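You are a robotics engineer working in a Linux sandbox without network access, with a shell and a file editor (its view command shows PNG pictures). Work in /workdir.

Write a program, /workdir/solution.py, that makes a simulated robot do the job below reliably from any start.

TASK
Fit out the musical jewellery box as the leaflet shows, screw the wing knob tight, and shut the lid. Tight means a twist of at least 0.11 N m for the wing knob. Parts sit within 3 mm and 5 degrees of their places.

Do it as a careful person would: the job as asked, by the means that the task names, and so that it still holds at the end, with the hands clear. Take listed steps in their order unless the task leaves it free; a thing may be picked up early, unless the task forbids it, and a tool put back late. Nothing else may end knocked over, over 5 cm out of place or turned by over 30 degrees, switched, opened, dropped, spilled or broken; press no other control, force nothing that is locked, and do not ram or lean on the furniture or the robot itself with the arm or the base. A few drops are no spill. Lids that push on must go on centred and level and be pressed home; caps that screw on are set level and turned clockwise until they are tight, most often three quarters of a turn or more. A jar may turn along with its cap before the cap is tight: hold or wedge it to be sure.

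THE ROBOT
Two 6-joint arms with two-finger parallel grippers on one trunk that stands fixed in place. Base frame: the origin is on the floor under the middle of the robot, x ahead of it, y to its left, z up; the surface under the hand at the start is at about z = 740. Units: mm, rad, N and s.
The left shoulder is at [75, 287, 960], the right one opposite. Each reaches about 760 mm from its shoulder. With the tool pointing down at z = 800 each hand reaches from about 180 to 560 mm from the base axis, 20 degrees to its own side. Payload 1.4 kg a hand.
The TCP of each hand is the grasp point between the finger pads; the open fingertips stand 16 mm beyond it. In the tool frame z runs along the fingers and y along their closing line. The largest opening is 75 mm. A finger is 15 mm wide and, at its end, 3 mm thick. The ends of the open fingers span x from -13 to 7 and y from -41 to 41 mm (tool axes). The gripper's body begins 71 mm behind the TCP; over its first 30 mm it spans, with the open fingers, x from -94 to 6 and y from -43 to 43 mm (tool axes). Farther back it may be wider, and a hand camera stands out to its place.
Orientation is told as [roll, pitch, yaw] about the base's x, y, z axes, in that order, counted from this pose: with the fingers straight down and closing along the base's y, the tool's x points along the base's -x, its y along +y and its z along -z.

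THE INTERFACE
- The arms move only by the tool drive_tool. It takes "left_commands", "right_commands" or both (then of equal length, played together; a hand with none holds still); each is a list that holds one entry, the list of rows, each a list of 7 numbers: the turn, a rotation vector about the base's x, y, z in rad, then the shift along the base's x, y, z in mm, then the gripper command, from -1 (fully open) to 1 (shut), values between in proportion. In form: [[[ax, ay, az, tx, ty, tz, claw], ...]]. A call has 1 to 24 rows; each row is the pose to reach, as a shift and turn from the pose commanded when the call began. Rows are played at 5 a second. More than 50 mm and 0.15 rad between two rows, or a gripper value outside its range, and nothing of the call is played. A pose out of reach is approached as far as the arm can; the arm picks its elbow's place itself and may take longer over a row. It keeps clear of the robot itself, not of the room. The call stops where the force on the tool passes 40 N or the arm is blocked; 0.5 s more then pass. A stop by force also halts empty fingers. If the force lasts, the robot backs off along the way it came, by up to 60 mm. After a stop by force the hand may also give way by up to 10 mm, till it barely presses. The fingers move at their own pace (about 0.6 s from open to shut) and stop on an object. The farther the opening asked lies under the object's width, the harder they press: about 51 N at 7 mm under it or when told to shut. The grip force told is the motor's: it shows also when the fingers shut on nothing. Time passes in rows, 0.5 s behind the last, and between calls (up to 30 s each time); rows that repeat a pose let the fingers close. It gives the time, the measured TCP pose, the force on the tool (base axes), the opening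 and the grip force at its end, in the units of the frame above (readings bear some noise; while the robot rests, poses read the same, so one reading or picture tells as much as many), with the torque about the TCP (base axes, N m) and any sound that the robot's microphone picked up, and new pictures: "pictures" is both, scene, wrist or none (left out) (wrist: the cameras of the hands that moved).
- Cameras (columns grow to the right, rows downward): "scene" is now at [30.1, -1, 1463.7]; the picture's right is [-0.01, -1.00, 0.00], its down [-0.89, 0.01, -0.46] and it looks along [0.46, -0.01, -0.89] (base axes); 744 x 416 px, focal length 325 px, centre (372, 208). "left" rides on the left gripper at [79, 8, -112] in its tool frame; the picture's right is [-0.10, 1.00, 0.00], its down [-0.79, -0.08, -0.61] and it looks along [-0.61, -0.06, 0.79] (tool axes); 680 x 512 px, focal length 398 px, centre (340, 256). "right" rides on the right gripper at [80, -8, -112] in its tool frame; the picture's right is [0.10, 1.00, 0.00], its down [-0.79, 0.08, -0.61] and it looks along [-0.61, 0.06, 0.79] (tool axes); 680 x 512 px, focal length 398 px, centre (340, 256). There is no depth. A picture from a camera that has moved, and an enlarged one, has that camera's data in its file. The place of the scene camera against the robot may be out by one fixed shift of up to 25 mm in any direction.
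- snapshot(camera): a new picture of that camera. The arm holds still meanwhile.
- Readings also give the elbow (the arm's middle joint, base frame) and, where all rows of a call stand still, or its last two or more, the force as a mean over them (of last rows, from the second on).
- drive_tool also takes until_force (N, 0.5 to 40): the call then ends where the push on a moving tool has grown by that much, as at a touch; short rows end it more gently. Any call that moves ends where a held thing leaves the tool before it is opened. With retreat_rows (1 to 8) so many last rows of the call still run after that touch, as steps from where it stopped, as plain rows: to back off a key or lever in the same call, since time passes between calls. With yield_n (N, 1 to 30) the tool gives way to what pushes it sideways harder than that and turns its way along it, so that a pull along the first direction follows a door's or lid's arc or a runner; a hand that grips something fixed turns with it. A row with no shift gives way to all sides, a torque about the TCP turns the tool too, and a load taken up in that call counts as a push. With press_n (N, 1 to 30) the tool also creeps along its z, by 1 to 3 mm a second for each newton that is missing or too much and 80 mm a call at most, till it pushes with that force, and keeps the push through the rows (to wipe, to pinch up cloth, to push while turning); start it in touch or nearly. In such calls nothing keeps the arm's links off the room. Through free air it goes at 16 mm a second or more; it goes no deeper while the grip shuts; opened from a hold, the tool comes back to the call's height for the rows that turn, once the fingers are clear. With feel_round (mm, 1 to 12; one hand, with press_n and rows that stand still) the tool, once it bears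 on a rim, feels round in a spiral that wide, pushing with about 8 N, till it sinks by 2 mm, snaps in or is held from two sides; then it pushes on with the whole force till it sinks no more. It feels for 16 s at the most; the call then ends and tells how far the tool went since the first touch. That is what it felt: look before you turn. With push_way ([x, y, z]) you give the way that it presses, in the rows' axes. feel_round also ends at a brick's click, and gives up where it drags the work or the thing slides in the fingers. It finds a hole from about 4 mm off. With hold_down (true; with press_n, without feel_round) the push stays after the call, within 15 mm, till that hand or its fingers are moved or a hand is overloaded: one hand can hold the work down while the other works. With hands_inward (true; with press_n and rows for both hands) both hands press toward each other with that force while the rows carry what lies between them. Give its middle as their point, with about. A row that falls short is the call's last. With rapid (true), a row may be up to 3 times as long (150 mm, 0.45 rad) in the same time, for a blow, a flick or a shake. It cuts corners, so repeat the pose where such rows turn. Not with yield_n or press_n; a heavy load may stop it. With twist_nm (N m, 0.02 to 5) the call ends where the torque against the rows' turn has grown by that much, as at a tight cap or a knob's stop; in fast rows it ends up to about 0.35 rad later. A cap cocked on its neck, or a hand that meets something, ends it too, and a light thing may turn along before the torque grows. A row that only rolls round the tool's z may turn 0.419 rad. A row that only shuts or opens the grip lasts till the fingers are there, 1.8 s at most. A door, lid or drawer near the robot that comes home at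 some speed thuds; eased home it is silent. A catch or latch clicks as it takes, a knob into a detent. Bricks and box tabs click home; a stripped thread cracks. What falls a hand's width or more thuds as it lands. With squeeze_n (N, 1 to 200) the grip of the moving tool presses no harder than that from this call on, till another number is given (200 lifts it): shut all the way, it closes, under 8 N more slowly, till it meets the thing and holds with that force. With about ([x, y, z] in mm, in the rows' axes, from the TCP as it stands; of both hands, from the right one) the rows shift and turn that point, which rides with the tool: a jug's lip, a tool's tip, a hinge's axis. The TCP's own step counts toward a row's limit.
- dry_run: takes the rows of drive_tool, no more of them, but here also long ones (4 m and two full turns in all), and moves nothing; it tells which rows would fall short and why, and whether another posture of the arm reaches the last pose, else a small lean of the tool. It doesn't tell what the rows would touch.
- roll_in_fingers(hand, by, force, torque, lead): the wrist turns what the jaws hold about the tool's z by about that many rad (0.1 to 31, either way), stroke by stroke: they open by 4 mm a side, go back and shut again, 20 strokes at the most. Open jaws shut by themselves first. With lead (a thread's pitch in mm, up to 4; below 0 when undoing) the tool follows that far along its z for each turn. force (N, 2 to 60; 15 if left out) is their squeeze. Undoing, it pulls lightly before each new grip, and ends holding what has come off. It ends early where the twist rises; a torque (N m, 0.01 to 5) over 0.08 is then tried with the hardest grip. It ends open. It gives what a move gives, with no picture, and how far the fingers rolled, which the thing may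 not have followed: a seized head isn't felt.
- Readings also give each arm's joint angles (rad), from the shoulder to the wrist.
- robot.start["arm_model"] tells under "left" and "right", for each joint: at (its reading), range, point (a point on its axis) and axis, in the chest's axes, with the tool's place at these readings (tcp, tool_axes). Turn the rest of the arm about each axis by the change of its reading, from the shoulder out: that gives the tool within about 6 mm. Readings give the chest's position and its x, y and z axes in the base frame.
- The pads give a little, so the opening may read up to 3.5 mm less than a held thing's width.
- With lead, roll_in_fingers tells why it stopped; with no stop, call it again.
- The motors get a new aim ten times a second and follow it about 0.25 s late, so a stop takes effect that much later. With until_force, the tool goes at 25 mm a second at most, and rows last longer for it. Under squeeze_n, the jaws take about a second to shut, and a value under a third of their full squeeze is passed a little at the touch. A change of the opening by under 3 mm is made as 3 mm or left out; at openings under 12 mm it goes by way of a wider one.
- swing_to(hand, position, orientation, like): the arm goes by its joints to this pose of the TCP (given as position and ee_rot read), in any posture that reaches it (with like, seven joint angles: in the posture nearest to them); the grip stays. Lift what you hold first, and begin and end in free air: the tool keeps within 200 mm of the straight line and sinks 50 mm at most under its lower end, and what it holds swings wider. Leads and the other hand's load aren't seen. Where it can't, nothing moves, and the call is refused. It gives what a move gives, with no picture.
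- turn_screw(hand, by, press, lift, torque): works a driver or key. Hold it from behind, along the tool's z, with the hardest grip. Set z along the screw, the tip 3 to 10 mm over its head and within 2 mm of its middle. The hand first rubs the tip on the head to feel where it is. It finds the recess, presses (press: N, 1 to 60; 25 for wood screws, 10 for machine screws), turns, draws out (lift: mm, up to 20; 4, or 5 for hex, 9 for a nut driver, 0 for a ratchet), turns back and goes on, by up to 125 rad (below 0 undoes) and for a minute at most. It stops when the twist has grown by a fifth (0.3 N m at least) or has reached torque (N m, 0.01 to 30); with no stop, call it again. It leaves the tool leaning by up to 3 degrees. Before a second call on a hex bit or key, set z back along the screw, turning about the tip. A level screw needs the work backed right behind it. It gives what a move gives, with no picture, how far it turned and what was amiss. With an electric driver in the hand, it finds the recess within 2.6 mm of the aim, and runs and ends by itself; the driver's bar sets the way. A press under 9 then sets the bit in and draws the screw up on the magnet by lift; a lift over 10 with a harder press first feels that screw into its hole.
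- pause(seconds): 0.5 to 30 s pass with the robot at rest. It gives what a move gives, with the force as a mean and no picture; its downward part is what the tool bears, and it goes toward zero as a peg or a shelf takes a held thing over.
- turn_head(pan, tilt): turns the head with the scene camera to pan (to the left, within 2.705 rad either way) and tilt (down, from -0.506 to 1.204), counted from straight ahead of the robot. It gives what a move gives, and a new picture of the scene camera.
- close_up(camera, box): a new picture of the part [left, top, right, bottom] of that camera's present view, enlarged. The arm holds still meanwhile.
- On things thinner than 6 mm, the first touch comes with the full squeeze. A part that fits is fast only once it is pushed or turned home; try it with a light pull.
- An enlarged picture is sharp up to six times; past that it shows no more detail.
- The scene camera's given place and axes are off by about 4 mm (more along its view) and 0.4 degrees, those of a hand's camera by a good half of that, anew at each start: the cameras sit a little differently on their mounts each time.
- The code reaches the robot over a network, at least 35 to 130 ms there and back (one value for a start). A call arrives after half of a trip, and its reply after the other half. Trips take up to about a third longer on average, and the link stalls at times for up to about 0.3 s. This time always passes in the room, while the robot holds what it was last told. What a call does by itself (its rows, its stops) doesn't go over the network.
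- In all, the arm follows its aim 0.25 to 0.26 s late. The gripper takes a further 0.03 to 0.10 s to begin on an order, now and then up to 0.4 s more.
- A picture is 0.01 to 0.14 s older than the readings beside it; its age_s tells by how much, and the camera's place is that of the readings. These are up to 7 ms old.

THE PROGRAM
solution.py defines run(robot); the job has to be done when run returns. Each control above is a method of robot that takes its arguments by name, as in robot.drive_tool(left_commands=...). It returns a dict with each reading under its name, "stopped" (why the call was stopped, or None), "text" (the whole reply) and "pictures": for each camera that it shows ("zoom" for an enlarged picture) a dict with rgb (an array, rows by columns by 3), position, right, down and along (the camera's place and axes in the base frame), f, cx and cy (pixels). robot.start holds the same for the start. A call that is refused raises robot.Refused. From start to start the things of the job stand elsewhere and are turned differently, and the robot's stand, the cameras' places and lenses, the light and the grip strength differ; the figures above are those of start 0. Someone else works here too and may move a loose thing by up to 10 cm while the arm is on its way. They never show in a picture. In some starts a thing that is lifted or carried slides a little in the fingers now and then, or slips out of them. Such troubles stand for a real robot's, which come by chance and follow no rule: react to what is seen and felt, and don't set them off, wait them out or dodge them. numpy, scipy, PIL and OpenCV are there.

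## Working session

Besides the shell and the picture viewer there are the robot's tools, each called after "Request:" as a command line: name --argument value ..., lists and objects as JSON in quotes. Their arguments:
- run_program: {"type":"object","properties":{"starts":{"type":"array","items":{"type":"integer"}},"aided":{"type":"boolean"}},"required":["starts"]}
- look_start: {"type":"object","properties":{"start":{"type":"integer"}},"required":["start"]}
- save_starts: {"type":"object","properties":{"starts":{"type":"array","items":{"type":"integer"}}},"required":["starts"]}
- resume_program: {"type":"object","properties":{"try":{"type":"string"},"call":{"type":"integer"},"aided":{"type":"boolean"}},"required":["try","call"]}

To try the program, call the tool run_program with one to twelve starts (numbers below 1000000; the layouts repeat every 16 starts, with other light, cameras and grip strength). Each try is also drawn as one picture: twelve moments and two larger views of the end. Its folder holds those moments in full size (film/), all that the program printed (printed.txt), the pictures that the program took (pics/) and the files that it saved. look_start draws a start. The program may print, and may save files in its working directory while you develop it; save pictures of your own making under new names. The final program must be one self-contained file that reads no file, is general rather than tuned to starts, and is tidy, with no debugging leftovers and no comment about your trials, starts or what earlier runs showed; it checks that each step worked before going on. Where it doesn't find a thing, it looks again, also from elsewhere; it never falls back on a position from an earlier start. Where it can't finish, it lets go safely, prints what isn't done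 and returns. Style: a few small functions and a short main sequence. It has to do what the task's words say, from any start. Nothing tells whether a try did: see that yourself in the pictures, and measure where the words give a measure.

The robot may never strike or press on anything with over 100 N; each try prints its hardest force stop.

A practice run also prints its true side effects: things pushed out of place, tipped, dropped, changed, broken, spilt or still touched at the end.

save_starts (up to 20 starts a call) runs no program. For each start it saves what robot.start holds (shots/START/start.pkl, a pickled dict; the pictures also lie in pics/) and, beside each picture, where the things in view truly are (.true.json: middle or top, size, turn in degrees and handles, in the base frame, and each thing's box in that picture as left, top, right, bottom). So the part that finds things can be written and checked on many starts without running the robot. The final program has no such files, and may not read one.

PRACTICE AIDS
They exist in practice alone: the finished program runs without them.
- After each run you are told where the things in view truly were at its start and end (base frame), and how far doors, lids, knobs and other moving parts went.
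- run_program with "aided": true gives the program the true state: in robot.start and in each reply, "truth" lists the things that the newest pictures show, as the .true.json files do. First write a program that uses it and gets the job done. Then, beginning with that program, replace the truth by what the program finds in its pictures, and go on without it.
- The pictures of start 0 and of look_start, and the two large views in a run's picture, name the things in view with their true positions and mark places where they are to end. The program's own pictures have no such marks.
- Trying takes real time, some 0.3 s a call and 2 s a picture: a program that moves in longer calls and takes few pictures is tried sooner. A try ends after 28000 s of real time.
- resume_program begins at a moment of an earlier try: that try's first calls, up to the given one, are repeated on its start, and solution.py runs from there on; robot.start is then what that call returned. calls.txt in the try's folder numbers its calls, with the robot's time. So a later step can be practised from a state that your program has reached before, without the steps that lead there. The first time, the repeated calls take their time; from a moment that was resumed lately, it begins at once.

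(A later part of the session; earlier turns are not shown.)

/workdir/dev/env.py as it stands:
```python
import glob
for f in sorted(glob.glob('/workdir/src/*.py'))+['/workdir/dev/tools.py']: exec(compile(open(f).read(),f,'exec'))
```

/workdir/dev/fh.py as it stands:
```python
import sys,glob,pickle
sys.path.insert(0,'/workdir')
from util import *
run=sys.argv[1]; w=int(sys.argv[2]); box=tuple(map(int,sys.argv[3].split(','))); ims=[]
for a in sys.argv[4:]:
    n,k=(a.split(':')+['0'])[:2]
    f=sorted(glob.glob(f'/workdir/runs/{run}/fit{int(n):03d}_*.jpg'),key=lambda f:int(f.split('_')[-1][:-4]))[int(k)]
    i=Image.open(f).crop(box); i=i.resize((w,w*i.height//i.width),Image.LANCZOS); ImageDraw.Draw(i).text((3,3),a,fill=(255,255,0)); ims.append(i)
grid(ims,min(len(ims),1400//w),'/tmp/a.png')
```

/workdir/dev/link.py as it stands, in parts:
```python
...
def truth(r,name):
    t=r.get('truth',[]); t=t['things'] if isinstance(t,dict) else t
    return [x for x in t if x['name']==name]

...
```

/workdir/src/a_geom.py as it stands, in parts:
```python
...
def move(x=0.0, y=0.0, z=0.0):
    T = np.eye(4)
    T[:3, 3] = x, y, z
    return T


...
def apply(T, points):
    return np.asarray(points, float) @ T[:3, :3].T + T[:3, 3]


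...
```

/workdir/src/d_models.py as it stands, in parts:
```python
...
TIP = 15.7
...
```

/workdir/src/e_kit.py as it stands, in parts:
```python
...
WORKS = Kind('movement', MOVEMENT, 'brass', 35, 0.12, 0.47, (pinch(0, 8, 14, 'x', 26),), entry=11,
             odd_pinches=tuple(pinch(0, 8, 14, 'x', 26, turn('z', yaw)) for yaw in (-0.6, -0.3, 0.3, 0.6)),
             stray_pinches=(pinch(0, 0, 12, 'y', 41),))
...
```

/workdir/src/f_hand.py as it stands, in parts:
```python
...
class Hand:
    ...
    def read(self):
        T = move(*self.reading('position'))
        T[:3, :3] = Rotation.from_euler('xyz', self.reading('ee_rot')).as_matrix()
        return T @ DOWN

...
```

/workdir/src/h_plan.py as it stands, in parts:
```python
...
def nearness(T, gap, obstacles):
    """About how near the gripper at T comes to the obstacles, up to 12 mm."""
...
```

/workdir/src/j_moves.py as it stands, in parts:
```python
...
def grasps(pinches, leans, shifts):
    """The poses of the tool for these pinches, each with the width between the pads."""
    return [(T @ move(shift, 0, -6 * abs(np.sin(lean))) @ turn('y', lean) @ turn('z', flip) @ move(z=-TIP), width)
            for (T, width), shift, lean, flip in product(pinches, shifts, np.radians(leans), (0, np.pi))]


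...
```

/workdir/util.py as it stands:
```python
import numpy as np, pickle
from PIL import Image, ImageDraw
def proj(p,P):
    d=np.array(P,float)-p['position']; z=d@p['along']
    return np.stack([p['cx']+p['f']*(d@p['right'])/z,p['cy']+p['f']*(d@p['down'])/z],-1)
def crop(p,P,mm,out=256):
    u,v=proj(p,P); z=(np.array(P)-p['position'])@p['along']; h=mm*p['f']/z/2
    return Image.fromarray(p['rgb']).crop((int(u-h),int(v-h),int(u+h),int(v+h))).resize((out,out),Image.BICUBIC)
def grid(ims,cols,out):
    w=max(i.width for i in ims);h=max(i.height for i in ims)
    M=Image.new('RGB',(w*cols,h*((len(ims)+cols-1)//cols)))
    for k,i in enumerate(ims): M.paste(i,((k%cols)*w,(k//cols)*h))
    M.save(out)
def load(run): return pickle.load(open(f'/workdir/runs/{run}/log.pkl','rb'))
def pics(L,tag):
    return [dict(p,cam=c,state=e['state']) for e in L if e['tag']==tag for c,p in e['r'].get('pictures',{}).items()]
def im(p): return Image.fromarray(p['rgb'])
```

Request:
run_program --starts '[4,20,0,1,2,3,5,6,7,9,10,11]' --aided true

```text
start 4: the program ran to its end; ended at 196 s after 98 calls; force stops 0; side effects: none; picture: runs/053_start4/film.png
truly, at the start (base frame, mm): jewellery box middle [521.0, 61.0, 757.0], turned -85.0 degrees; long divider middle [572.0, 331.0, 761.0], turned -4.0 degrees; short divider middle [569.0, 286.0, 761.0], turned -4.0 degrees; short divider middle [566.0, 241.0, 761.0], turned -4.0 degrees; music movement middle [503.0, -305.0, 757.0], turned -170.0 degrees; movement cover middle [533.0, 409.0, 756.0], turned -4.0 degrees; ring roll middle [384.0, -4.0, 757.0], turned -43.0 degrees; ring roll middle [482.0, -109.0, 757.0], turned 151.0 degrees; ring roll middle [373.0, -330.0, 757.0], turned -134.0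 degrees; watch pillow middle [581.0, -210.0, 757.0], turned -168.0 degrees; watch pillow middle [571.0, -132.0, 757.0], turned -10.0 degrees; earring pad middle [779.0, -351.0, 755.0], turned -32.0 degrees; wing knob middle [339.0, 199.0, 746.0], turned -142.0 degrees; divider rack middle [569.0, 286.0, 748.0], turned -94.0 degrees; parts rest middle [558.0, 407.0, 747.0], turned -4.0 degrees
truly, at the end (base frame, mm): jewellery box middle [521.0, 61.0, 757.0], turned -85.0 degrees; long divider middle [572.0, 331.0, 761.0], turned -4.0 degrees; short divider middle [569.0, 286.0, 761.0], turned -4.0 degrees; short divider middle [566.0, 241.0, 761.0], turned -4.0 degrees; music movement middle [503.0, -305.0, 757.0], turned -170.0 degrees; movement cover middle [533.0, 409.0, 756.0], turned -4.0 degrees; ring roll middle [384.0, -4.0, 757.0], turned -43.0 degrees; ring roll middle [482.0, -109.0, 757.0], turned 151.0 degrees; ring roll middle [373.0, -330.0, 757.0], turned -134.0 degrees; watch pillow middle [581.0, -210.0, 757.0], turned -168.0 degrees; watch pillow middle [571.0, -132.0, 757.0], turned -10.0 degrees; earring pad middle [779.0, -351.0, 755.0], turned -32.0 degrees; wing knob middle [339.0, 199.0, 746.0], turned -142.0 degrees; card drawer middle [488.0, 604.0, 755.0], turned -87.0 degrees; card drawer middle [488.0, 715.0, 755.0], turned -94.0 degrees; parts rest middle [558.0, 407.0, 747.0], turned -4.0 degrees
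truly, parts that move: jewellery box glass lid turns from 0 (shut) to 180 (open) degrees: 180 at the start, 180 to 180 on the way, 180 at the end
drops {}
no hand can take the earring pad
no hand can take the earring pad
no hand can take the earring pad
no hand can take the earring pad
left: ['fit the earring pad']

start 20: the program ran to its end; ended at 188 s after 96 calls; force stops 0; side effects: none; picture: runs/053_start20/film.png
truly, at the start (base frame, mm): jewellery box middle [521.0, 61.0, 757.0], turned -85.0 degrees; long divider middle [572.0, 331.0, 761.0], turned -4.0 degrees; short divider middle [569.0, 286.0, 761.0], turned -4.0 degrees; short divider middle [565.0, 241.0, 761.0], turned -4.0 degrees; music movement middle [503.0, -304.0, 757.0], turned -170.0 degrees; movement cover middle [533.0, 410.0, 756.0], turned -4.0 degrees; ring roll middle [384.0, -4.0, 757.0], turned -43.0 degrees; ring roll middle [482.0, -109.0, 757.0], turned 151.0 degrees; ring roll middle [373.0, -330.0, 757.0], turned -134.0 degrees; watch pillow middle [581.0, -210.0, 757.0], turned -168.0 degrees; watch pillow middle [571.0, -132.0, 757.0], turned -10.0 degrees; wing knob middle [339.0, 199.0, 746.0], turned -142.0 degrees; card drawer middle [488.0, 605.0, 755.0], turned -87.0 degrees; parts rest middle [558.0, 408.0, 747.0], turned -4.0 degrees; card drawer middle [488.0, 716.0, 755.0], turned -94.0 degrees; divider rack middle [569.0, 286.0, 748.0], turned -94.0 degrees
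truly, at the end (base frame, mm): jewellery box middle [521.0, 61.0, 757.0], turned -85.0 degrees; long divider middle [572.0, 331.0, 761.0], turned -4.0 degrees; short divider middle [569.0, 286.0, 761.0], turned -4.0 degrees; short divider middle [565.0, 241.0, 761.0], turned -4.0 degrees; music movement middle [503.0, -304.0, 757.0], turned -170.0 degrees; movement cover middle [533.0, 410.0, 756.0], turned -4.0 degrees; ring roll middle [384.0, -4.0, 757.0], turned -43.0 degrees; ring roll middle [482.0, -109.0, 757.0], turned 151.0 degrees; ring roll middle [373.0, -330.0, 757.0], turned -134.0 degrees; watch pillow middle [581.0, -210.0, 757.0], turned -168.0 degrees; watch pillow middle [571.0, -132.0, 757.0], turned -10.0 degrees; earring pad middle [497.0, -9.0, 761.0], turned 95.0 degrees; wing knob middle [339.0, 199.0, 746.0], turned -142.0 degrees; card drawer middle [488.0, 605.0, 755.0], turned -87.0 degrees; card drawer middle [488.0, 716.0, 755.0], turned -94.0 degrees
truly, parts that move: jewellery box glass lid turns from 0 (shut) to 180 (open) degrees: 180 at the start, 180 to 180 on the way, 180 at the end
drops {9: 'seat'}
the earring pad has slipped out (injected)
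left: []

start 0: the program ran to its end; ended at 242 s after 142 calls; force stops 0; side effects: none; picture: runs/053_start0/film.png
truly, at the start (base frame, mm): jewellery box middle [440.0, -55.0, 757.0], turned -90.0 degrees; long divider middle [332.0, 202.0, 761.0], turned 15.0 degrees; short divider middle [344.0, 158.0, 761.0], turned 15.0 degrees; short divider middle [355.0, 115.0, 761.0], turned 15.0 degrees; music movement middle [434.0, -292.0, 757.0], turned 152.0 degrees; movement cover middle [355.0, 349.0, 756.0], turned -22.0 degrees; ring roll middle [604.0, -331.0, 757.0], turned -26.0 degrees; ring roll middle [295.0, -402.0, 757.0], turned -42.0 degrees; ring roll middle [615.0, -398.0, 757.0], turned -105.0 degrees; watch pillow middle [287.0, -101.0, 757.0], turned -46.0 degrees; watch pillow middle [425.0, -212.0, 757.0], turned 14.0 degrees; earring pad middle [579.0, -244.0, 755.0], turned -44.0 degrees; divider rack middle [344.0, 158.0, 748.0], turned -75.0 degrees; jewellery box glass lid middle [575.0, -55.0, 753.0], turned to 180.0 degrees (shut 0.0, open 180.0); parts rest middle [378.0, 339.0, 747.0], turned -22.0 degrees
truly, at the end (base frame, mm): jewellery box middle [440.0, -55.0, 757.0], turned -90.0 degrees; long divider middle [332.0, 202.0, 761.0], turned 15.0 degrees; short divider middle [344.0, 158.0, 761.0], turned 15.0 degrees; short divider middle [355.0, 115.0, 761.0], turned 15.0 degrees; music movement middle [469.0, -56.0, 763.0], turned -90.0 degrees; movement cover middle [355.0, 349.0, 756.0], turned -22.0 degrees; ring roll middle [604.0, -331.0, 757.0], turned -26.0 degrees; ring roll middle [295.0, -402.0, 757.0], turned -42.0 degrees; ring roll middle [615.0, -398.0, 757.0], turned -105.0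 degrees; watch pillow middle [287.0, -101.0, 757.0], turned -46.0 degrees; watch pillow middle [425.0, -212.0, 757.0], turned 14.0 degrees; earring pad middle [579.0, -244.0, 755.0], turned -44.0 degrees; wing knob middle [509.0, 225.0, 746.0], turned 23.0 degrees; card drawer middle [388.0, 504.0, 755.0], turned -87.0 degrees; card drawer middle [388.0, 615.0, 755.0], turned -94.0 degrees; parts rest middle [378.0, 339.0, 747.0], turned -22.0 degrees
truly, parts that move: jewellery box glass lid turns from 0 (shut) to 180 (open) degrees: 180 at the start, 180 to 180 on the way, 180 at the end
drops {3: 'lift'}
the movement has slipped out (injected)
the movement has slipped out
left: []

start 1: the program ran to its end; ended at 337 s after 138 calls; force stops 0; side effects: none; picture: runs/053_start1/film.png
truly, at the start (base frame, mm): jewellery box middle [396.0, -146.0, 757.0], turned -88.0 degrees; long divider middle [308.0, 95.0, 761.0], turned 4.0 degrees; short divider middle [311.0, 50.0, 761.0], turned 4.0 degrees; short divider middle [314.0, 5.0, 761.0], turned 4.0 degrees; music movement middle [377.0, -442.0, 757.0], turned 125.0 degrees; movement cover middle [295.0, 251.0, 756.0], turned 24.0 degrees; ring roll middle [254.0, -191.0, 757.0], turned -143.0 degrees; ring roll middle [243.0, -56.0, 757.0], turned 59.0 degrees; ring roll middle [198.0, -496.0, 757.0], turned -44.0 degrees; watch pillow middle [405.0, -341.0, 757.0], turned 46.0 degrees; watch pillow middle [251.0, -401.0, 757.0], turned 40.0 degrees; earring pad middle [512.0, -415.0, 755.0], turned -5.0 degrees; wing knob middle [515.0, 143.0, 746.0], turned -45.0 degrees; divider rack middle [311.0, 50.0, 748.0], turned -86.0 degrees; parts rest middle [318.0, 261.0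, 747.0], turned 24.0 degrees; jewellery box glass lid middle [530.0, -141.0, 753.0], turned to 180.0 degrees (shut 0.0, open 180.0)
truly, at the end (base frame, mm): jewellery box middle [396.0, -146.0, 757.0], turned -88.0 degrees; long divider middle [308.0, 94.0, 761.0], turned 4.0 degrees; short divider middle [311.0, 51.0, 761.0], turned 4.0 degrees; short divider middle [358.0, 75.0, 750.0], turned -176.0 degrees; music movement middle [377.0, -442.0, 757.0], turned 125.0 degrees; movement cover middle [295.0, 251.0, 756.0], turned 24.0 degrees; ring roll middle [254.0, -191.0, 757.0], turned -143.0 degrees; ring roll middle [204.0, 20.0, 757.0], turned 47.0 degrees; ring roll middle [198.0, -496.0, 757.0], turned -44.0 degrees; watch pillow middle [405.0, -341.0, 757.0], turned 46.0 degrees; watch pillow middle [251.0, -401.0, 757.0], turned 40.0 degrees; earring pad middle [512.0, -415.0, 755.0], turned -5.0 degrees; wing knob middle [515.0, 143.0, 746.0], turned -45.0 degrees; card drawer middle [338.0, 565.0, 755.0], turned -94.0 degrees; card drawer middle [338.0, 454.0, 755.0], turned -87.0 degrees; ring pad middle [470.0, 565.0, 751.0], turned -93.0 degrees
truly, parts that move: jewellery box glass lid turns from 0 (shut) to 180 (open) degrees: 180 at the start, 180 to 180 on the way, 180 at the end
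drops {1: 'lift'}
the short divider has slipped out (injected)
no hand can take the short divider
the fingers missed the short divider
the fingers missed the short divider
left: ['fit the short divider']

start 2: the program ran to its end; ended at 276 s after 114 calls; force stops 0; side effects: none; picture: runs/053_start2/film.png
truly, at the start (base frame, mm): jewellery box middle [425.0, -41.0, 757.0], turned -88.0 degrees; long divider middle [414.0, 207.0, 761.0], turned 13.0 degrees; short divider middle [424.0, 164.0, 761.0], turned 13.0 degrees; short divider middle [435.0, 120.0, 761.0], turned 13.0 degrees; music movement middle [305.0, -213.0, 757.0], turned 91.0 degrees; movement cover middle [362.0, 321.0, 756.0], turned 17.0 degrees; ring roll middle [429.0, -362.0, 757.0], turned 102.0 degrees; ring roll middle [295.0, -87.0, 757.0], turned 134.0 degrees; ring roll middle [552.0, -398.0, 757.0], turned -102.0 degrees; watch pillow middle [551.0, -228.0, 757.0], turned -64.0 degrees; watch pillow middle [244.0, -414.0, 757.0], turned -33.0 degrees; earring pad middle [388.0, -273.0, 755.0], turned -169.0 degrees; divider rack middle [424.0, 164.0, 748.0], turned -77.0 degrees; parts rest middle [386.0, 328.0, 747.0], turned 17.0 degrees; jewellery box glass lid middle [560.0, -36.0, 753.0], turned to 180.0 degrees (shut 0.0, open 180.0); leaflet middle [734.0, -55.0, 873.0], turned -90.0 degrees
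truly, at the end (base frame, mm): jewellery box middle [425.0, -41.0, 757.0], turned -88.0 degrees; long divider middle [414.0, 207.0, 761.0], turned 13.0 degrees; short divider middle [424.0, 164.0, 761.0], turned 13.0 degrees; short divider middle [435.0, 120.0, 761.0], turned 13.0 degrees; music movement middle [311.0, -213.0, 757.0], turned 77.0 degrees; movement cover middle [362.0, 321.0, 756.0], turned 17.0 degrees; ring roll middle [429.0, -362.0, 757.0], turned 102.0 degrees; ring roll middle [295.0, -87.0, 757.0], turned 134.0 degrees; ring roll middle [552.0, -398.0, 757.0], turned -102.0 degrees; watch pillow middle [551.0, -228.0, 757.0], turned -64.0 degrees; watch pillow middle [244.0, -414.0, 757.0], turned -33.0 degrees; earring pad middle [388.0, -273.0, 755.0], turned -169.0 degrees; wing knob middle [573.0, 260.0, 746.0], turned -16.0 degrees; card drawer middle [338.0, 504.0, 755.0], turned -87.0 degrees; card drawer middle [338.0, 615.0, 755.0], turned -94.0 degrees; parts rest middle [386.0, 328.0, 747.0], turned 17.0 degrees
truly, parts that move: jewellery box glass lid turns from 0 (shut) to 180 (open) degrees: 180 at the start, 180 to 180 on the way, 180 at the end
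drops {3: 'lift'}
the movement has slipped out (injected)
the fingers missed the movement
the fingers missed the movement
the fingers missed the movement
left: ['fit the movement']

start 3: the program ran to its end; ended at 103 s after 57 calls; force stops 0; side effects: none; picture: runs/053_start3/film.png
truly, at the start (base frame, mm): jewellery box middle [352.0, -190.0, 757.0], turned -87.0 degrees; long divider middle [472.0, 79.0, 761.0], turned 3.0 degrees; short divider middle [475.0, 34.0, 761.0], turned 3.0 degrees; short divider middle [477.0, -11.0, 761.0], turned 3.0 degrees; music movement middle [436.0, -489.0, 757.0], turned 10.0 degrees; movement cover middle [418.0, 152.0, 756.0], turned 1.0 degrees; ring roll middle [622.0, -441.0, 757.0], turned 99.0 degrees; ring roll middle [313.0, -488.0, 757.0], turned -127.0 degrees; ring roll middle [581.0, -538.0, 757.0], turned -83.0 degrees; watch pillow middle [525.0, -370.0, 757.0], turned -136.0 degrees; watch pillow middle [312.0, -383.0, 757.0], turned -133.0 degrees; earring pad middle [379.0, -578.0, 755.0], turned 140.0 degrees; wing knob middle [323.0, 96.0, 746.0], turned -159.0 degrees; divider rack middle [475.0, 34.0, 748.0], turned -87.0 degrees; parts rest middle [443.0, 152.0, 747.0], turned 1.0 degrees; jewellery box glass lid middle [487.0, -183.0, 753.0], turned to 180.0 degrees (shut 0.0, open 180.0)
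truly, at the end (base frame, mm): jewellery box middle [352.0, -190.0, 757.0], turned -87.0 degrees; long divider middle [472.0, 79.0, 761.0], turned 3.0 degrees; short divider middle [475.0, 34.0, 761.0], turned 3.0 degrees; short divider middle [477.0, -11.0, 761.0], turned 3.0 degrees; music movement middle [436.0, -489.0, 757.0], turned 10.0 degrees; movement cover middle [418.0, 152.0, 756.0], turned 1.0 degrees; ring roll middle [622.0, -441.0, 757.0], turned 99.0 degrees; ring roll middle [313.0, -488.0, 757.0], turned -127.0 degrees; ring roll middle [581.0, -538.0, 757.0], turned -83.0 degrees; watch pillow middle [525.0, -370.0, 757.0], turned -136.0 degrees; watch pillow middle [312.0, -383.0, 757.0], turned -133.0 degrees; earring pad middle [325.0, -258.0, 761.0], turned 94.0 degrees; wing knob middle [323.0, 96.0, 746.0], turned -159.0 degrees; card drawer middle [338.0, 466.0, 755.0], turned -94.0 degrees; card drawer middle [338.0, 355.0, 755.0], turned -87.0 degrees; drawer chest case middle [442.0, 635.0, 785.0], turned -90.0 degrees
truly, parts that move: jewellery box glass lid turns from 0 (shut) to 180 (open) degrees: 180 at the start, 180 to 180 on the way, 180 at the end
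drops {9: 'seat'}
the earring pad has slipped out (injected)
left: []

start 5: the program ran to its end; ended at 99 s after 55 calls; force stops 0; side effects: none; picture: runs/053_start5/film.png
truly, at the start (base frame, mm): jewellery box middle [362.0, -155.0, 757.0], turned -80.0 degrees; long divider middle [279.0, 104.0, 761.0], turned -24.0 degrees; short divider middle [260.0, 63.0, 761.0], turned -24.0 degrees; short divider middle [242.0, 22.0, 761.0], turned -24.0 degrees; music movement middle [203.0, -537.0, 757.0], turned -107.0 degrees; movement cover middle [227.0, 229.0, 756.0], turned -2.0 degrees; ring roll middle [311.0, -351.0, 757.0], turned 53.0 degrees; ring roll middle [277.0, -488.0, 757.0], turned 50.0 degrees; ring roll middle [182.0, -360.0, 757.0], turned 114.0 degrees; watch pillow middle [407.0, -359.0, 757.0], turned 96.0 degrees; watch pillow middle [192.0, -282.0, 757.0], turned -106.0 degrees; earring pad middle [389.0, -470.0, 755.0], turned 57.0 degrees; wing knob middle [419.0, 143.0, 746.0], turned -164.0 degrees; divider rack middle [260.0, 63.0, 748.0], turned -114.0 degrees; parts rest middle [252.0, 228.0, 747.0], turned -2.0 degrees; jewellery box glass lid middle [495.0, -131.0, 753.0], turned to 180.0 degrees (shut 0.0, open 180.0)
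truly, at the end (base frame, mm): jewellery box middle [362.0, -155.0, 757.0], turned -80.0 degrees; long divider middle [279.0, 104.0, 761.0], turned -24.0 degrees; short divider middle [260.0, 63.0, 761.0], turned -24.0 degrees; short divider middle [242.0, 22.0, 761.0], turned -24.0 degrees; music movement middle [203.0, -537.0, 757.0], turned -107.0 degrees; movement cover middle [227.0, 229.0, 756.0], turned -2.0 degrees; ring roll middle [311.0, -351.0, 757.0], turned 53.0 degrees; ring roll middle [277.0, -488.0, 757.0], turned 50.0 degrees; ring roll middle [182.0, -360.0, 757.0], turned 114.0 degrees; watch pillow middle [407.0, -359.0, 757.0], turned 96.0 degrees; watch pillow middle [192.0, -282.0, 757.0], turned -106.0 degrees; earring pad middle [345.0, -229.0, 761.0], turned 100.0 degrees; wing knob middle [419.0, 143.0, 746.0], turned -164.0 degrees; card drawer middle [288.0, 515.0, 755.0], turned -94.0 degrees; card drawer middle [288.0, 404.0, 755.0], turned -87.0 degrees; ring pad middle [420.0, 515.0, 751.0], turned -93.0 degrees
truly, parts that move: jewellery box glass lid turns from 0 (shut) to 180 (open) degrees: 180 at the start, 180 to 180 on the way, 180 at the end
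drops {9: 'seat'}
the earring pad has slipped out (injected)
left: []

start 6: the program ran to its end; ended at 502 s after 327 calls; force stops 0; side effects: none; picture: runs/053_start6/film.png
truly, at the start (base frame, mm): jewellery box middle [507.0, -33.0, 757.0], turned -174.0 degrees; long divider middle [353.0, 208.0, 761.0], turned -13.0 degrees; short divider middle [342.0, 164.0, 761.0], turned -13.0 degrees; short divider middle [332.0, 120.0, 761.0], turned -13.0 degrees; music movement middle [305.0, -313.0, 757.0], turned 11.0 degrees; movement cover middle [510.0, 317.0, 756.0], turned 24.0 degrees; ring roll middle [285.0, -143.0, 757.0], turned -17.0 degrees; ring roll middle [386.0, -300.0, 757.0], turned 93.0 degrees; ring roll middle [331.0, -140.0, 757.0], turned -2.0 degrees; watch pillow middle [492.0, -400.0, 757.0], turned 156.0 degrees; watch pillow middle [588.0, -303.0, 757.0], turned 175.0 degrees; earring pad middle [392.0, -381.0, 755.0], turned 10.0 degrees; wing knob middle [427.0, 368.0, 746.0], turned -83.0 degrees; divider rack middle [342.0, 164.0, 748.0], turned -103.0 degrees; jewellery box glass lid middle [520.0, -167.0, 753.0], turned to 180.0 degrees (shut 0.0, open 180.0); parts rest middle [533.0, 327.0, 747.0], turned 24.0 degrees
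truly, at the end (base frame, mm): jewellery box middle [507.0, -33.0, 757.0], turned -174.0 degrees; long divider middle [353.0, 208.0, 761.0], turned -13.0 degrees; short divider middle [342.0, 164.0, 761.0], turned -13.0 degrees; short divider middle [332.0, 120.0, 761.0], turned -13.0 degrees; music movement middle [305.0, -313.0, 757.0], turned 11.0 degrees; movement cover middle [510.0, 317.0, 756.0], turned 24.0 degrees; ring roll middle [285.0, -143.0, 757.0], turned -17.0 degrees; ring roll middle [386.0, -300.0, 757.0], turned 93.0 degrees; ring roll middle [331.0, -140.0, 757.0], turned -2.0 degrees; watch pillow middle [492.0, -400.0, 757.0], turned 156.0 degrees; watch pillow middle [579.0, -54.0, 763.0], turned 6.0 degrees; earring pad middle [392.0, -381.0, 755.0], turned 10.0 degrees; wing knob middle [427.0, 368.0, 746.0], turned -83.0 degrees; card drawer middle [388.0, 504.0, 755.0], turned -87.0 degrees; card drawer middle [388.0, 615.0, 755.0], turned -94.0 degrees; brooch pad middle [520.0, 505.0, 751.0], turned -87.0 degrees
truly, parts that move: jewellery box glass lid turns from 0 (shut) to 180 (open) degrees: 180 at the start, 180 to 180 on the way, 180 at the end
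drops {10: 'lift'}
the pillow has slipped out (injected)
the box is not where it was
the right hand does not reach there
left: []

start 7: the program ran to its end; ended at 175 s after 103 calls; force stops 0; side effects: none; picture: runs/053_start7/film.png
truly, at the start (base frame, mm): jewellery box middle [430.0, -10.0, 757.0], turned -86.0 degrees; long divider middle [468.0, 270.0, 761.0], turned 0.0 degrees; short divider middle [468.0, 225.0, 761.0], turned 0.0 degrees; short divider middle [468.0, 180.0, 761.0], turned 0.0 degrees; music movement middle [595.0, -284.0, 757.0], turned -109.0 degrees; movement cover middle [383.0, 375.0, 756.0], turned -7.0 degrees; ring roll middle [296.0, -321.0, 757.0], turned -96.0 degrees; ring roll middle [391.0, -344.0, 757.0], turned 70.0 degrees; ring roll middle [339.0, -407.0, 757.0], turned 95.0 degrees; watch pillow middle [446.0, -223.0, 757.0], turned 60.0 degrees; watch pillow middle [557.0, -182.0, 757.0], turned 126.0 degrees; earring pad middle [543.0, -386.0, 755.0], turned 3.0 degrees; wing knob middle [565.0, 194.0, 746.0], turned -104.0 degrees; card drawer middle [388.0, 554.0, 755.0], turned -87.0 degrees; parts rest middle [408.0, 372.0, 747.0], turned -7.0 degrees; card drawer middle [388.0, 665.0, 755.0], turned -94.0 degrees
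truly, at the end (base frame, mm): jewellery box middle [430.0, -12.0, 757.0], turned -86.0 degrees; long divider middle [468.0, 270.0, 761.0], turned 0.0 degrees; short divider middle [468.0, 225.0, 761.0], turned 0.0 degrees; short divider middle [468.0, 180.0, 761.0], turned 0.0 degrees; music movement middle [595.0, -284.0, 757.0], turned -109.0 degrees; movement cover middle [383.0, 375.0, 756.0], turned -7.0 degrees; ring roll middle [296.0, -321.0, 757.0], turned -96.0 degrees; ring roll middle [391.0, -344.0, 757.0], turned 70.0 degrees; ring roll middle [339.0, -407.0, 757.0], turned 95.0 degrees; watch pillow middle [446.0, -223.0, 757.0], turned 60.0 degrees; watch pillow middle [557.0, -182.0, 757.0], turned 126.0 degrees; earring pad middle [404.0, -82.0, 761.0], turned 94.0 degrees; wing knob middle [565.0, 194.0, 746.0], turned -104.0 degrees; card drawer middle [388.0, 554.0, 755.0], turned -87.0 degrees; card drawer middle [388.0, 665.0, 755.0], turned -94.0 degrees; parts rest middle [408.0, 372.0, 747.0], turned -7.0 degrees
truly, parts that move: jewellery box glass lid turns from 0 (shut) to 180 (open) degrees: 180 at the start, 180 to 180 on the way, 180 at the end
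drops {9: 'lift'}
the earring pad has slipped out (injected)
left: []

start 9: the program ran to its end; ended at 187 s after 95 calls; force stops 0; side effects: none; picture: runs/053_start9/film.png
truly, at the start (base frame, mm): jewellery box middle [402.0, -138.0, 757.0], turned -87.0 degrees; long divider middle [436.0, 115.0, 761.0], turned -8.0 degrees; short divider middle [429.0, 70.0, 761.0], turned -8.0 degrees; short divider middle [423.0, 26.0, 761.0], turned -8.0 degrees; music movement middle [486.0, -312.0, 757.0], turned -30.0 degrees; movement cover middle [368.0, 257.0, 756.0], turned -21.0 degrees; ring roll middle [201.0, -333.0, 757.0], turned -124.0 degrees; ring roll middle [252.0, -196.0, 757.0], turned -133.0 degrees; ring roll middle [598.0, -456.0, 757.0], turned 160.0 degrees; watch pillow middle [420.0, -424.0, 757.0], turned -152.0 degrees; watch pillow middle [285.0, -492.0, 757.0], turned 51.0 degrees; earring pad middle [486.0, -519.0, 755.0], turned 17.0 degrees; wing knob middle [505.0, 180.0, 746.0], turned -67.0 degrees; divider rack middle [429.0, 70.0, 748.0], turned -98.0 degrees; parts rest middle [391.0, 248.0, 747.0], turned -21.0 degrees; jewellery box glass lid middle [536.0, -130.0, 753.0], turned to 180.0 degrees (shut 0.0, open 180.0)
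truly, at the end (base frame, mm): jewellery box middle [402.0, -138.0, 757.0], turned -87.0 degrees; long divider middle [436.0, 115.0, 761.0], turned -8.0 degrees; short divider middle [429.0, 70.0, 761.0], turned -8.0 degrees; short divider middle [423.0, 26.0, 761.0], turned -8.0 degrees; music movement middle [431.0, -136.0, 763.0], turned -86.0 degrees; movement cover middle [368.0, 257.0, 756.0], turned -21.0 degrees; ring roll middle [201.0, -333.0, 757.0], turned -124.0 degrees; ring roll middle [252.0, -196.0, 757.0], turned -133.0 degrees; ring roll middle [598.0, -456.0, 757.0], turned 160.0 degrees; watch pillow middle [420.0, -424.0, 757.0], turned -152.0 degrees; watch pillow middle [285.0, -492.0, 757.0], turned 51.0 degrees; earring pad middle [486.0, -519.0, 755.0], turned 17.0 degrees; wing knob middle [505.0, 180.0, 746.0], turned -67.0 degrees; card drawer middle [338.0, 515.0, 755.0], turned -94.0 degrees; card drawer middle [338.0, 404.0, 755.0], turned -87.0 degrees; ring pad middle [470.0, 515.0, 751.0], turned -93.0 degrees
truly, parts that move: jewellery box glass lid turns from 0 (shut) to 180 (open) degrees: 180 at the start, 180 to 180 on the way, 180 at the end
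drops {3: 'lift'}
the movement has slipped out (injected)
left: []

start 10: the program ran to its end; ended at 242 s after 89 calls; force stops 0; side effects: none; picture: runs/053_start10/film.png
truly, at the start (base frame, mm): jewellery box middle [316.0, -39.0, 757.0], turned -101.0 degrees; long divider middle [285.0, 227.0, 761.0], turned -1.0 degrees; short divider middle [284.0, 182.0, 761.0], turned -1.0 degrees; short divider middle [284.0, 137.0, 761.0], turned -1.0 degrees; music movement middle [226.0, -424.0, 757.0], turned 99.0 degrees; movement cover middle [409.0, 320.0, 756.0], turned 7.0 degrees; ring roll middle [609.0, -361.0, 757.0], turned 96.0 degrees; ring roll middle [320.0, -242.0, 757.0], turned -105.0 degrees; ring roll middle [298.0, -312.0, 757.0], turned 92.0 degrees; watch pillow middle [455.0, -255.0, 757.0], turned -102.0 degrees; watch pillow middle [474.0, -364.0, 757.0], turned -90.0 degrees; earring pad middle [320.0, -434.0, 755.0], turned -94.0 degrees; wing knob middle [229.0, 392.0, 746.0], turned 61.0 degrees; divider rack middle [284.0, 182.0, 748.0], turned -91.0 degrees; jewellery box glass lid middle [448.0, -65.0, 753.0], turned to 180.0 degrees (shut 0.0, open 180.0); parts rest middle [434.0, 323.0, 747.0], turned 7.0 degrees
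truly, at the end (base frame, mm): jewellery box middle [316.0, -39.0, 757.0], turned -101.0 degrees; long divider middle [285.0, 227.0, 761.0], turned -1.0 degrees; short divider middle [284.0, 182.0, 761.0], turned -1.0 degrees; short divider middle [284.0, 137.0, 761.0], turned -1.0 degrees; music movement middle [226.0, -424.0, 757.0], turned 99.0 degrees; movement cover middle [358.0, 20.0, 748.0], turned -102.0 degrees; ring roll middle [609.0, -361.0, 757.0], turned 96.0 degrees; ring roll middle [320.0, -242.0, 757.0], turned -105.0 degrees; ring roll middle [298.0, -312.0, 757.0], turned 92.0 degrees; watch pillow middle [455.0, -255.0, 757.0], turned -102.0 degrees; watch pillow middle [474.0, -364.0, 757.0], turned -90.0 degrees; earring pad middle [320.0, -434.0, 755.0], turned -94.0 degrees; wing knob middle [229.0, 392.0, 746.0], turned 61.0 degrees; card drawer middle [288.0, 504.0, 755.0], turned -87.0 degrees; card drawer middle [288.0, 615.0, 755.0], turned -94.0 degrees; brooch pad middle [420.0, 505.0, 751.0], turned -87.0 degrees
truly, parts that move: jewellery box glass lid turns from 0 (shut) to 180 (open) degrees: 180 at the start, 180 to 180 on the way, 180 at the end
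drops {4: 'carry'}
the cover has slipped out (injected)
no hand can take the cover
no hand can take the cover
no hand can take the cover
left: ['fit the cover']

start 11: the program ran to its end; ended at 407 s after 166 calls; force stops 0; side effects: none; picture: runs/053_start11/film.png
truly, at the start (base frame, mm): jewellery box middle [503.0, -44.0, 757.0], turned -96.0 degrees; long divider middle [566.0, 255.0, 761.0], turned -9.0 degrees; short divider middle [558.0, 211.0, 761.0], turned -9.0 degrees; short divider middle [551.0, 166.0, 761.0], turned -9.0 degrees; music movement middle [321.0, -312.0, 757.0], turned -119.0 degrees; movement cover middle [528.0, 367.0, 756.0], turned -25.0 degrees; ring roll middle [376.0, -22.0, 757.0], turned 168.0 degrees; ring roll middle [626.0, -320.0, 757.0], turned -52.0 degrees; watch pillow middle [466.0, -262.0, 757.0], turned 168.0 degrees; watch pillow middle [320.0, -189.0, 757.0], turned -109.0 degrees; earring pad middle [488.0, -351.0, 755.0], turned 26.0 degrees; wing knob middle [335.0, 162.0, 746.0], turned -39.0 degrees; card drawer middle [438.0, 554.0, 755.0], turned -87.0 degrees; card drawer middle [438.0, 665.0, 755.0], turned -94.0 degrees; parts rest middle [551.0, 357.0, 747.0], turned -25.0 degrees; brooch pad middle [570.0, 555.0, 751.0], turned -87.0 degrees
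truly, at the end (base frame, mm): jewellery box middle [503.0, -44.0, 757.0], turned -96.0 degrees; long divider middle [566.0, 255.0, 761.0], turned -9.0 degrees; short divider middle [558.0, 211.0, 761.0], turned -9.0 degrees; short divider middle [551.0, 166.0, 761.0], turned -9.0 degrees; music movement middle [321.0, -312.0, 757.0], turned -119.0 degrees; movement cover middle [528.0, 367.0, 756.0], turned -25.0 degrees; ring roll middle [376.0, -22.0, 757.0], turned 168.0 degrees; ring roll middle [594.0, -259.0, 757.0], turned 117.0 degrees; ring roll middle [626.0, -320.0, 757.0], turned -52.0 degrees; watch pillow middle [480.0, -57.0, 763.0], turned -70.0 degrees; watch pillow middle [320.0, -189.0, 757.0], turned -109.0 degrees; earring pad middle [488.0, -351.0, 755.0], turned 26.0 degrees; wing knob middle [335.0, 162.0, 746.0], turned -39.0 degrees; card drawer middle [438.0, 554.0, 755.0], turned -87.0 degrees; card drawer middle [438.0, 665.0, 755.0], turned -94.0 degrees
truly, parts that move: jewellery box glass lid turns from 0 (shut) to 180 (open) degrees: 180 at the start, 180 to 180 on the way, 180 at the end
drops {10: 'carry'}
the pillow has slipped out (injected)
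the fingers do not get down to the pillow
the pillow is not where it was
the pillow is not where it was
left: ['fit the pillow']
```

```bash
cd /workdir; for s in 4 20; do echo == $s; grep -E "way|survey|sight|seize|learn" runs/053_start$s/notes.txt | cut -c1-150 | head -14; done; echo == 2; cut -c1-150 runs/053_start2/notes.txt | sed -n '8,60p'
```

```text
== 4
12 9s survey []
17 31s learn left 0.70 [8.0 -13.8 4.2 -3.1 -0.7 -1.3]
24 46s learn right 0.72 [9.3 9.5 8.5 2.5 -0.6 -1.7]
24 46s way earring pad inf None
24 46s way earring pad inf None
24 46s way earring pad inf None
38 59s survey []
41 77s learn left 0.71 [0.2 -0.8 0.1 -0.1 -0.1 -0.1]
47 92s learn right 0.73 [-0.3 0.5 -0.1 0.1 0.1 0.2]
47 92s way earring pad inf None
47 92s way earring pad inf None
47 92s way earring pad inf None
61 105s survey []
65 124s learn left 0.71 [0.1 -0.3 0.1 0.0 -0.0 -0.1]
== 20
13 11s survey []
17 32s learn left 0.72 [-13.4 -9.0 3.6 -3.0 -0.8 -1.1]
24 48s learn right 0.56 [-11.0 14.7 6.9 2.8 -0.8 -1.4]
24 48s way earring pad inf None
24 48s way earring pad inf None
24 48s way earring pad 20.38 [('right', 55, 51.8, 75, 0), ('right', 55, 51.8, 67.8, 0)]
28 76s sight earring pad 0.52 [1.6 0.9 3.3 -0.7 0.5 -0.1]
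30 78s sight earring pad 0.40 [-1.4 0.8 2.4 0.1 -0.3 0.4]
39 90s seize 38.20 51.80
42 94s way earring pad 9.30 [('right', False, 51.8, 0, 0), ('right', 54, 51.8, 67.8, 0)]
61 126s way earring pad 5.84 [('right', 20, 62, 75, 0), ('right', 20, 62, 75, 10)]
65 133s sight earring pad 0.72 [-0.5 -5.5 -6.4 -0.0 0.2 -0.0]
67 136s sight earring pad 0.64 [0.5 -1.4 0.6 -0.1 0.1 -0.3]
73 143s seize 46.80 62
== 2
31 58s sight movement 0.63 [-0.6 -0.1 0.0 0.1 0.0 -0.1]
35 62s seize 24.40 26
37 65s INJECT lift movement [ 309. -203.  796.]
39 67s TROUBLE the movement has slipped out (injected)
40 67s TRUTH lid [180.0] [([425.0, -41.0, 757.0], -88.0)]
45 76s sight box 0.64 [1.6 4.3 2.5 0.8 -0.3 1.0]
49 83s sight box 0.66 [-1.4 -5.1 -0.6 -0.1 -0.6 -1.1]
52 90s head anchor 0.71 [0.0 0.8 -0.2 0.0 0.2 0.1]
52 90s stray took 143.79
52 90s rummage movement box 0.47 [-116.1 -172.1 2.0 -0.1 0.5 165.5]
52 90s way movement 6.89 [('right', 10, 26, 58, 0), ('right', 10, 26, 42, 0)]
56 127s sight box 0.74 [-2.1 2.2 -2.8 0.2 -0.2 0.7]
58 130s sight movement 0.58 [-2.9 0.5 3.7 -0.1 0.1 -0.3]
63 135s seize 46.50 26
63 135s TROUBLE the fingers missed the movement
64 135s TRUTH lid [180.0] [([425.0, -41.0, 757.0], -88.0)]
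69 144s sight box 0.66 [3.9 1.9 -0.6 -0.2 0.1 -0.1]
73 152s sight box 0.70 [-0.5 -4.8 -2.5 -0.1 -0.7 -0.7]
76 158s head anchor 0.71 [-1.2 1.4 -0.2 0.0 0.2 0.1]
76 158s stray took 58.39
76 158s rummage movement box 0.45 [-116.7 -172.0 3.0 -0.5 2.0 165.4]
76 158s way movement 10.88 [('right', 10, 26, 58, 0), ('right', 10, 26, 42, 0)]
80 194s sight box 0.75 [-1.5 2.2 0.5 0.1 0.4 0.5]
82 197s sight movement 0.59 [-2.8 -0.0 2.3 0.1 0.1 -0.3]
87 202s seize 46.50 26
87 202s TROUBLE the fingers missed the movement
88 202s TRUTH lid [180.0] [([425.0, -41.0, 757.0], -88.0)]
93 211s sight box 0.68 [2.3 1.5 0.3 -0.2 -0.5 -0.3]
97 219s sight box 0.72 [0.4 -3.4 -0.4 -0.1 -0.5 -0.2]
100 225s head anchor 0.71 [-2.6 1.2 -0.0 0.0 0.2 0.1]
100 225s stray took 24.56
100 225s rummage movement box 0.48 [-117.0 -172.0 2.5 1.1 1.3 164.5]
100 225s way movement 14.79 [('right', 11, 26, 58, 0), ('right', 10, 26, 42, 0)]
104 260s sight box 0.71 [-0.8 2.0 -1.1 -0.1 0.6 0.0]
106 262s sight movement 0.61 [-1.9 -0.8 3.0 0.1 0.1 1.1]
110 267s seize 46.50 26
110 267s TROUBLE the fingers missed the movement
111 267s TRUTH lid [180.0] [([425.0, -41.0, 757.0], -88.0)]
111 267s GAVE UP fit the movement
```

```bash
cd /workdir && cat src/e_arm.py | sed -n 1,62p; python3 - <<'EOF'
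import pickle,numpy as np
np.set_printoptions(suppress=True,precision=2,linewidth=200)
for r in ('053_start4','053_start20','050_start132'):
    F=pickle.load(open(f'/workdir/runs/{r}/log.pkl','rb'))
    ck=pickle.load(open(f'/workdir/runs/{r}/ck.pkl','rb')); print(r,list(ck))
EOF
```

```text
# ---------------------------------------------------------------- the arms

SIDE = {'left': -1, 'right': 1}
LOW = np.array([-2.58, -1.53, 0.42, -1.535, 0.035, -2.059])
HIGH = np.array([3.01, 2.05, 3.05, 1.535, 3.106, 2.059])
STRETCHED = np.cos(LOW[2] - np.arctan2(60, 245))  # the cosine of the elbow's least bend
SLACK = np.array([0.0065, 0.018, 0.019, 0.015, 0.013, 0.014])  # rad by which friction holds a joint back
JOLT = np.array([0.003, 0.038, 0.022, 0.022, 0.016, 0.016])  # rad that a short jerk needs to stir a joint
YIELD = np.array([0.12, 0.6, 0.55, 0.55, 0.35, 0.45])  # the share of the rest of the jerk that the joint then moves
STIFFNESS = np.array([80e3, 80e3, 80e3, 10e3, 10e3, 10e3])  # N mm to the rad
WRIST_TO_TCP = move(44, 0, 166.25)


def links(side, q):
    """The frames of the elbow, the forearm's end, the wrist and the tool."""
    s = SIDE[side]
    elbow = move(60, -300 * s, 960) @ turn('z', s * q[0]) @ move(20) @ turn('y', q[1]) @ move(z=264) @ turn('y', q[2])
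    forearm = elbow @ move(-60, 0, 245)
    wrist = forearm @ turn('y', q[3]) @ move(z=74) @ turn('x', s * (q[4] - np.pi / 2)) @ turn('z', s * q[5])
    return elbow, forearm, wrist, wrist @ WRIST_TO_TCP


def forward(side, q):
    return links(side, q)[-1]


def wrist_angles(side, swing, T):
    """The pitch of the whole arm and the last two joint angles that give the tool the orientation of T."""
    s, B = SIDE[side], turn('z', -swing) @ T
    return (np.arctan2(B[0, 2], B[2, 2]) % (2 * np.pi), np.pi / 2 - s * np.arcsin(np.clip(B[1, 2], -1, 1)),
            s * np.arctan2(B[1, 0], B[1, 1]))


def joints(side, T):
    """The joint angles for a tool pose; out of reach, the elbow comes out below its range."""
    s, forearm = SIDE[side], np.hypot(60, 245)
    wrist = (T @ inv(WRIST_TO_TCP))[:3, 3] - (60, -300 * s, 960)
    swing = np.arctan2(wrist[1], wrist[0])
    pitch, lean, roll = wrist_angles(side, swing, T)
    out, up = np.hypot(*wrist[:2]) - 20 - 74 * np.sin(pitch), wrist[2] - 74 * np.cos(pitch)
    c = (out ** 2 + up ** 2 - 264 ** 2 - forearm ** 2) / (2 * 264 * forearm)
    bend = np.arccos(np.clip(c, -1, STRETCHED))
    shoulder = np.arctan2(out, up) - np.arctan2(forearm * np.sin(bend), 264 + forearm * np.cos(bend))
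    elbow = bend + np.arctan2(60, 245)
    return np.array([s * swing, shoulder, elbow - 3 * max(c - STRETCHED, 0), pitch - shoulder - elbow, lean, roll])


def leeway(q):
    """How far the joints are from their limits; a stretched arm and a wrist that is bent square count as at theirs."""
    return float(min((q - LOW).min(), (HIGH - q).min(), (q[2] - 0.55) / 2, (1.45 - abs(q[4] - np.pi / 2)) / 2))


def levers(side, q, point=move()):
    """For each joint, the shift and turn that it gives a point of the tool."""
    return np.array([between(forward(side, q) @ point, forward(side, q + d) @ point) for d in 1e-5 * np.eye(6)]) / 1e-5


def strain(side, q, force):
    """By how much the joints have to be aimed past q for the tool to push with this force."""
    return levers(side, q)[:, :3] @ force / STIFFNESS
053_start4 ['9']
053_start20 ['9']
050_start132 ['0', '1', '2', '3', '4', '5', '6', '7', '8', '9']
```

```bash
cd /workdir && python3 dev/fh.py 053_start2 460 0,0,680,512 56 58 2>&1 | tail -2; ls runs/053_start2 | head -30
```

```text
calls.txt
ck.pkl
film
film.png
fit018_0.jpg
fit025_1.jpg
fit029_2.jpg
fit031_3.jpg
fit045_4.jpg
fit049_5.jpg
fit052_6.jpg
fit056_7.jpg
fit058_8.jpg
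fit069_9.jpg
fit073_10.jpg
fit076_11.jpg
fit080_12.jpg
fit082_13.jpg
fit093_14.jpg
fit097_15.jpg
fit100_16.jpg
fit104_17.jpg
fit106_18.jpg
fits.pkl
log.pkl
notes.txt
pics
printed.txt
solution.py
stray052.jpg
```

View /workdir/runs/053_start2/stray052.jpg

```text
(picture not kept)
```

View /tmp/a.png

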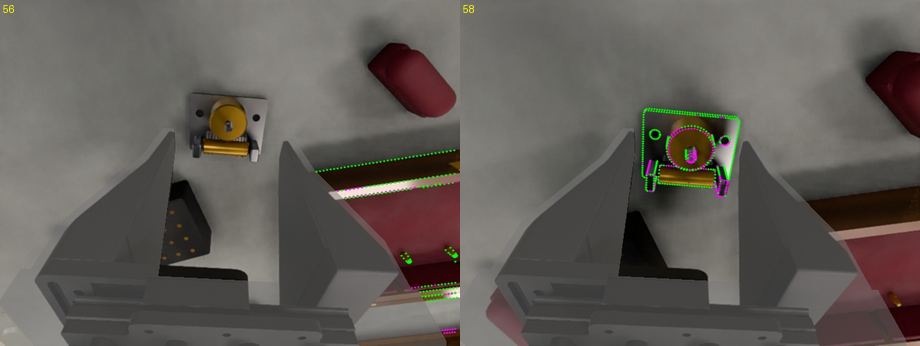

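```bash
cd /workdir && sed -n '1,8p' runs/053_start2/notes.txt | cut -c1-150; cat > /tmp/t.py <<'EOF'
exec(open('/workdir/dev/env.py').read())
for kind in (WORKS,):
  for (g,w) in grasps(kind.pinches,range(-30,31,10),[0]):
    print(round(np.degrees(np.arcsin(g[1,2]))), 'x->y' if g[1,0]>0 else 'x->-y', [round(nearness(g,gap,[(kind.shape,move())]),1) for gap in (w+3,w+8,w+13)], apply(g,(0,0,TIP)).round(1))
L=pickle.load(open('/workdir/runs/053_start2/log.pkl','rb'))
for k in range(56,64):
    r=L[k]['r']; print(k,L[k]['name'],r.get('right_position'),r.get('right_finger_gap'),r.get('right_contact_force'),[ (t['centre'],t['yaw']) for t in truth(r,'music movement')] if 0 else '')
for k in range(29,36):
    r=L[k]['r']; print(k,L[k]['name'],r.get('right_position'),r.get('right_finger_gap'),r.get('right_contact_force'))
EOF
python3 /tmp/t.py; python3 dev/fh.py 053_start2 460 0,0,680,512 29 31 2>&1 | tail -2; grep -h "seize" runs/050*/notes.txt | awk '$5==26{printf "%s ",$4}'
```

```text
0 0s CHECKPOINT 3 0
0 0s STEP fit the movement
13 13s survey []
18 33s learn left 0.63 [-6.1 -9.3 -1.5 1.4 -0.2 -2.5]
25 49s learn right 0.67 [-5.2 5.7 4.8 2.7 -1.2 -0.0]
25 49s way movement 4.14 [('right', 10, 26, 58, 0), ('right', 10, 26, 42, 0)]
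29 56s sight movement 0.57 [-4.1 -1.6 -0.9 -0.3 1.0 0.1]
31 58s sight movement 0.63 [-0.6 -0.1 0.0 0.1 0.0 -0.1]
30 x->-y [np.float64(1.5), np.float64(4.0), np.float64(4.5)] [ 0.  8. 17.]
30 x->y [np.float64(0.6), np.float64(-1.7), np.float64(-1.5)] [ 0.  8. 17.]
20 x->-y [np.float64(1.5), np.float64(4.0), np.float64(6.5)] [ 0.   8.  16.1]
20 x->y [np.float64(1.1), np.float64(-0.7), np.float64(-1.0)] [ 0.   8.  16.1]
10 x->-y [np.float64(1.5), np.float64(4.0), np.float64(6.5)] [ 0.  8. 15.]
10 x->y [np.float64(1.5), np.float64(1.4), np.float64(1.4)] [ 0.  8. 15.]
0 x->-y [np.float64(1.5), np.float64(4.0), np.float64(6.5)] [ 0.  8. 14.]
0 x->y [np.float64(1.5), np.float64(3.7), np.float64(3.7)] [ 0.  8. 14.]
-10 x->-y [np.float64(1.5), np.float64(4.0), np.float64(6.5)] [ 0.  8. 15.]
-10 x->y [np.float64(1.5), np.float64(4.0), np.float64(6.3)] [ 0.  8. 15.]
-20 x->-y [np.float64(1.5), np.float64(4.0), np.float64(6.5)] [ 0.   8.  16.1]
-20 x->y [np.float64(1.5), np.float64(4.0), np.float64(6.5)] [ 0.   8.  16.1]
-30 x->-y [np.float64(1.5), np.float64(4.0), np.float64(6.5)] [ 0.  8. 17.]
-30 x->y [np.float64(1.5), np.float64(4.0), np.float64(6.5)] [ 0.  8. 17.]
56 drive_tool [301.8, -209.0, 773.1] 58.0 [0.1, 0.4, 2.9] 
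57 snapshot None None None 
58 drive_tool [301.0, -208.1, 768.3] 58.0 [-0.1, -1.0, 0.6] 
59 drive_tool [302.5, -208.2, 767.9] 58.0 [1.3, -1.2, -0.9] 
60 drive_tool [302.6, -208.4, 767.9] 58.0 [0.4, -0.1, -0.3] 
61 drive_tool [302.6, -208.3, 767.8] 46.5 [0.5, -0.7, 0.3] 
62 drive_tool [302.6, -208.3, 767.8] 46.5 [1.4, -0.8, 0.0] 
63 snapshot None None None 
29 drive_tool [294.3, -208.8, 777.8] 58.0 [-0.7, 0.1, 1.3]
30 snapshot None None None
31 drive_tool [297.6, -208.3, 768.5] 58.0 [-3.7, -1.3, 1.1]
32 drive_tool [297.8, -207.8, 768.8] 58.0 [0.4, 0.9, 0.6]
33 drive_tool [295.9, -207.7, 769.6] 24.4 [1.3, 1.5, -0.4]
34 drive_tool [295.8, -207.7, 769.6] 24.4 [0.9, 0.6, 0.3]
35 drive_tool [295.4, -207.7, 778.7] 24.4 [-1.6, 0.5, -3.5]
24.60 25.00 24.80 24.80 24.80 24.80 24.80 24.10 24.80 24.80 24.80 24.80 24.70 24.70 
```

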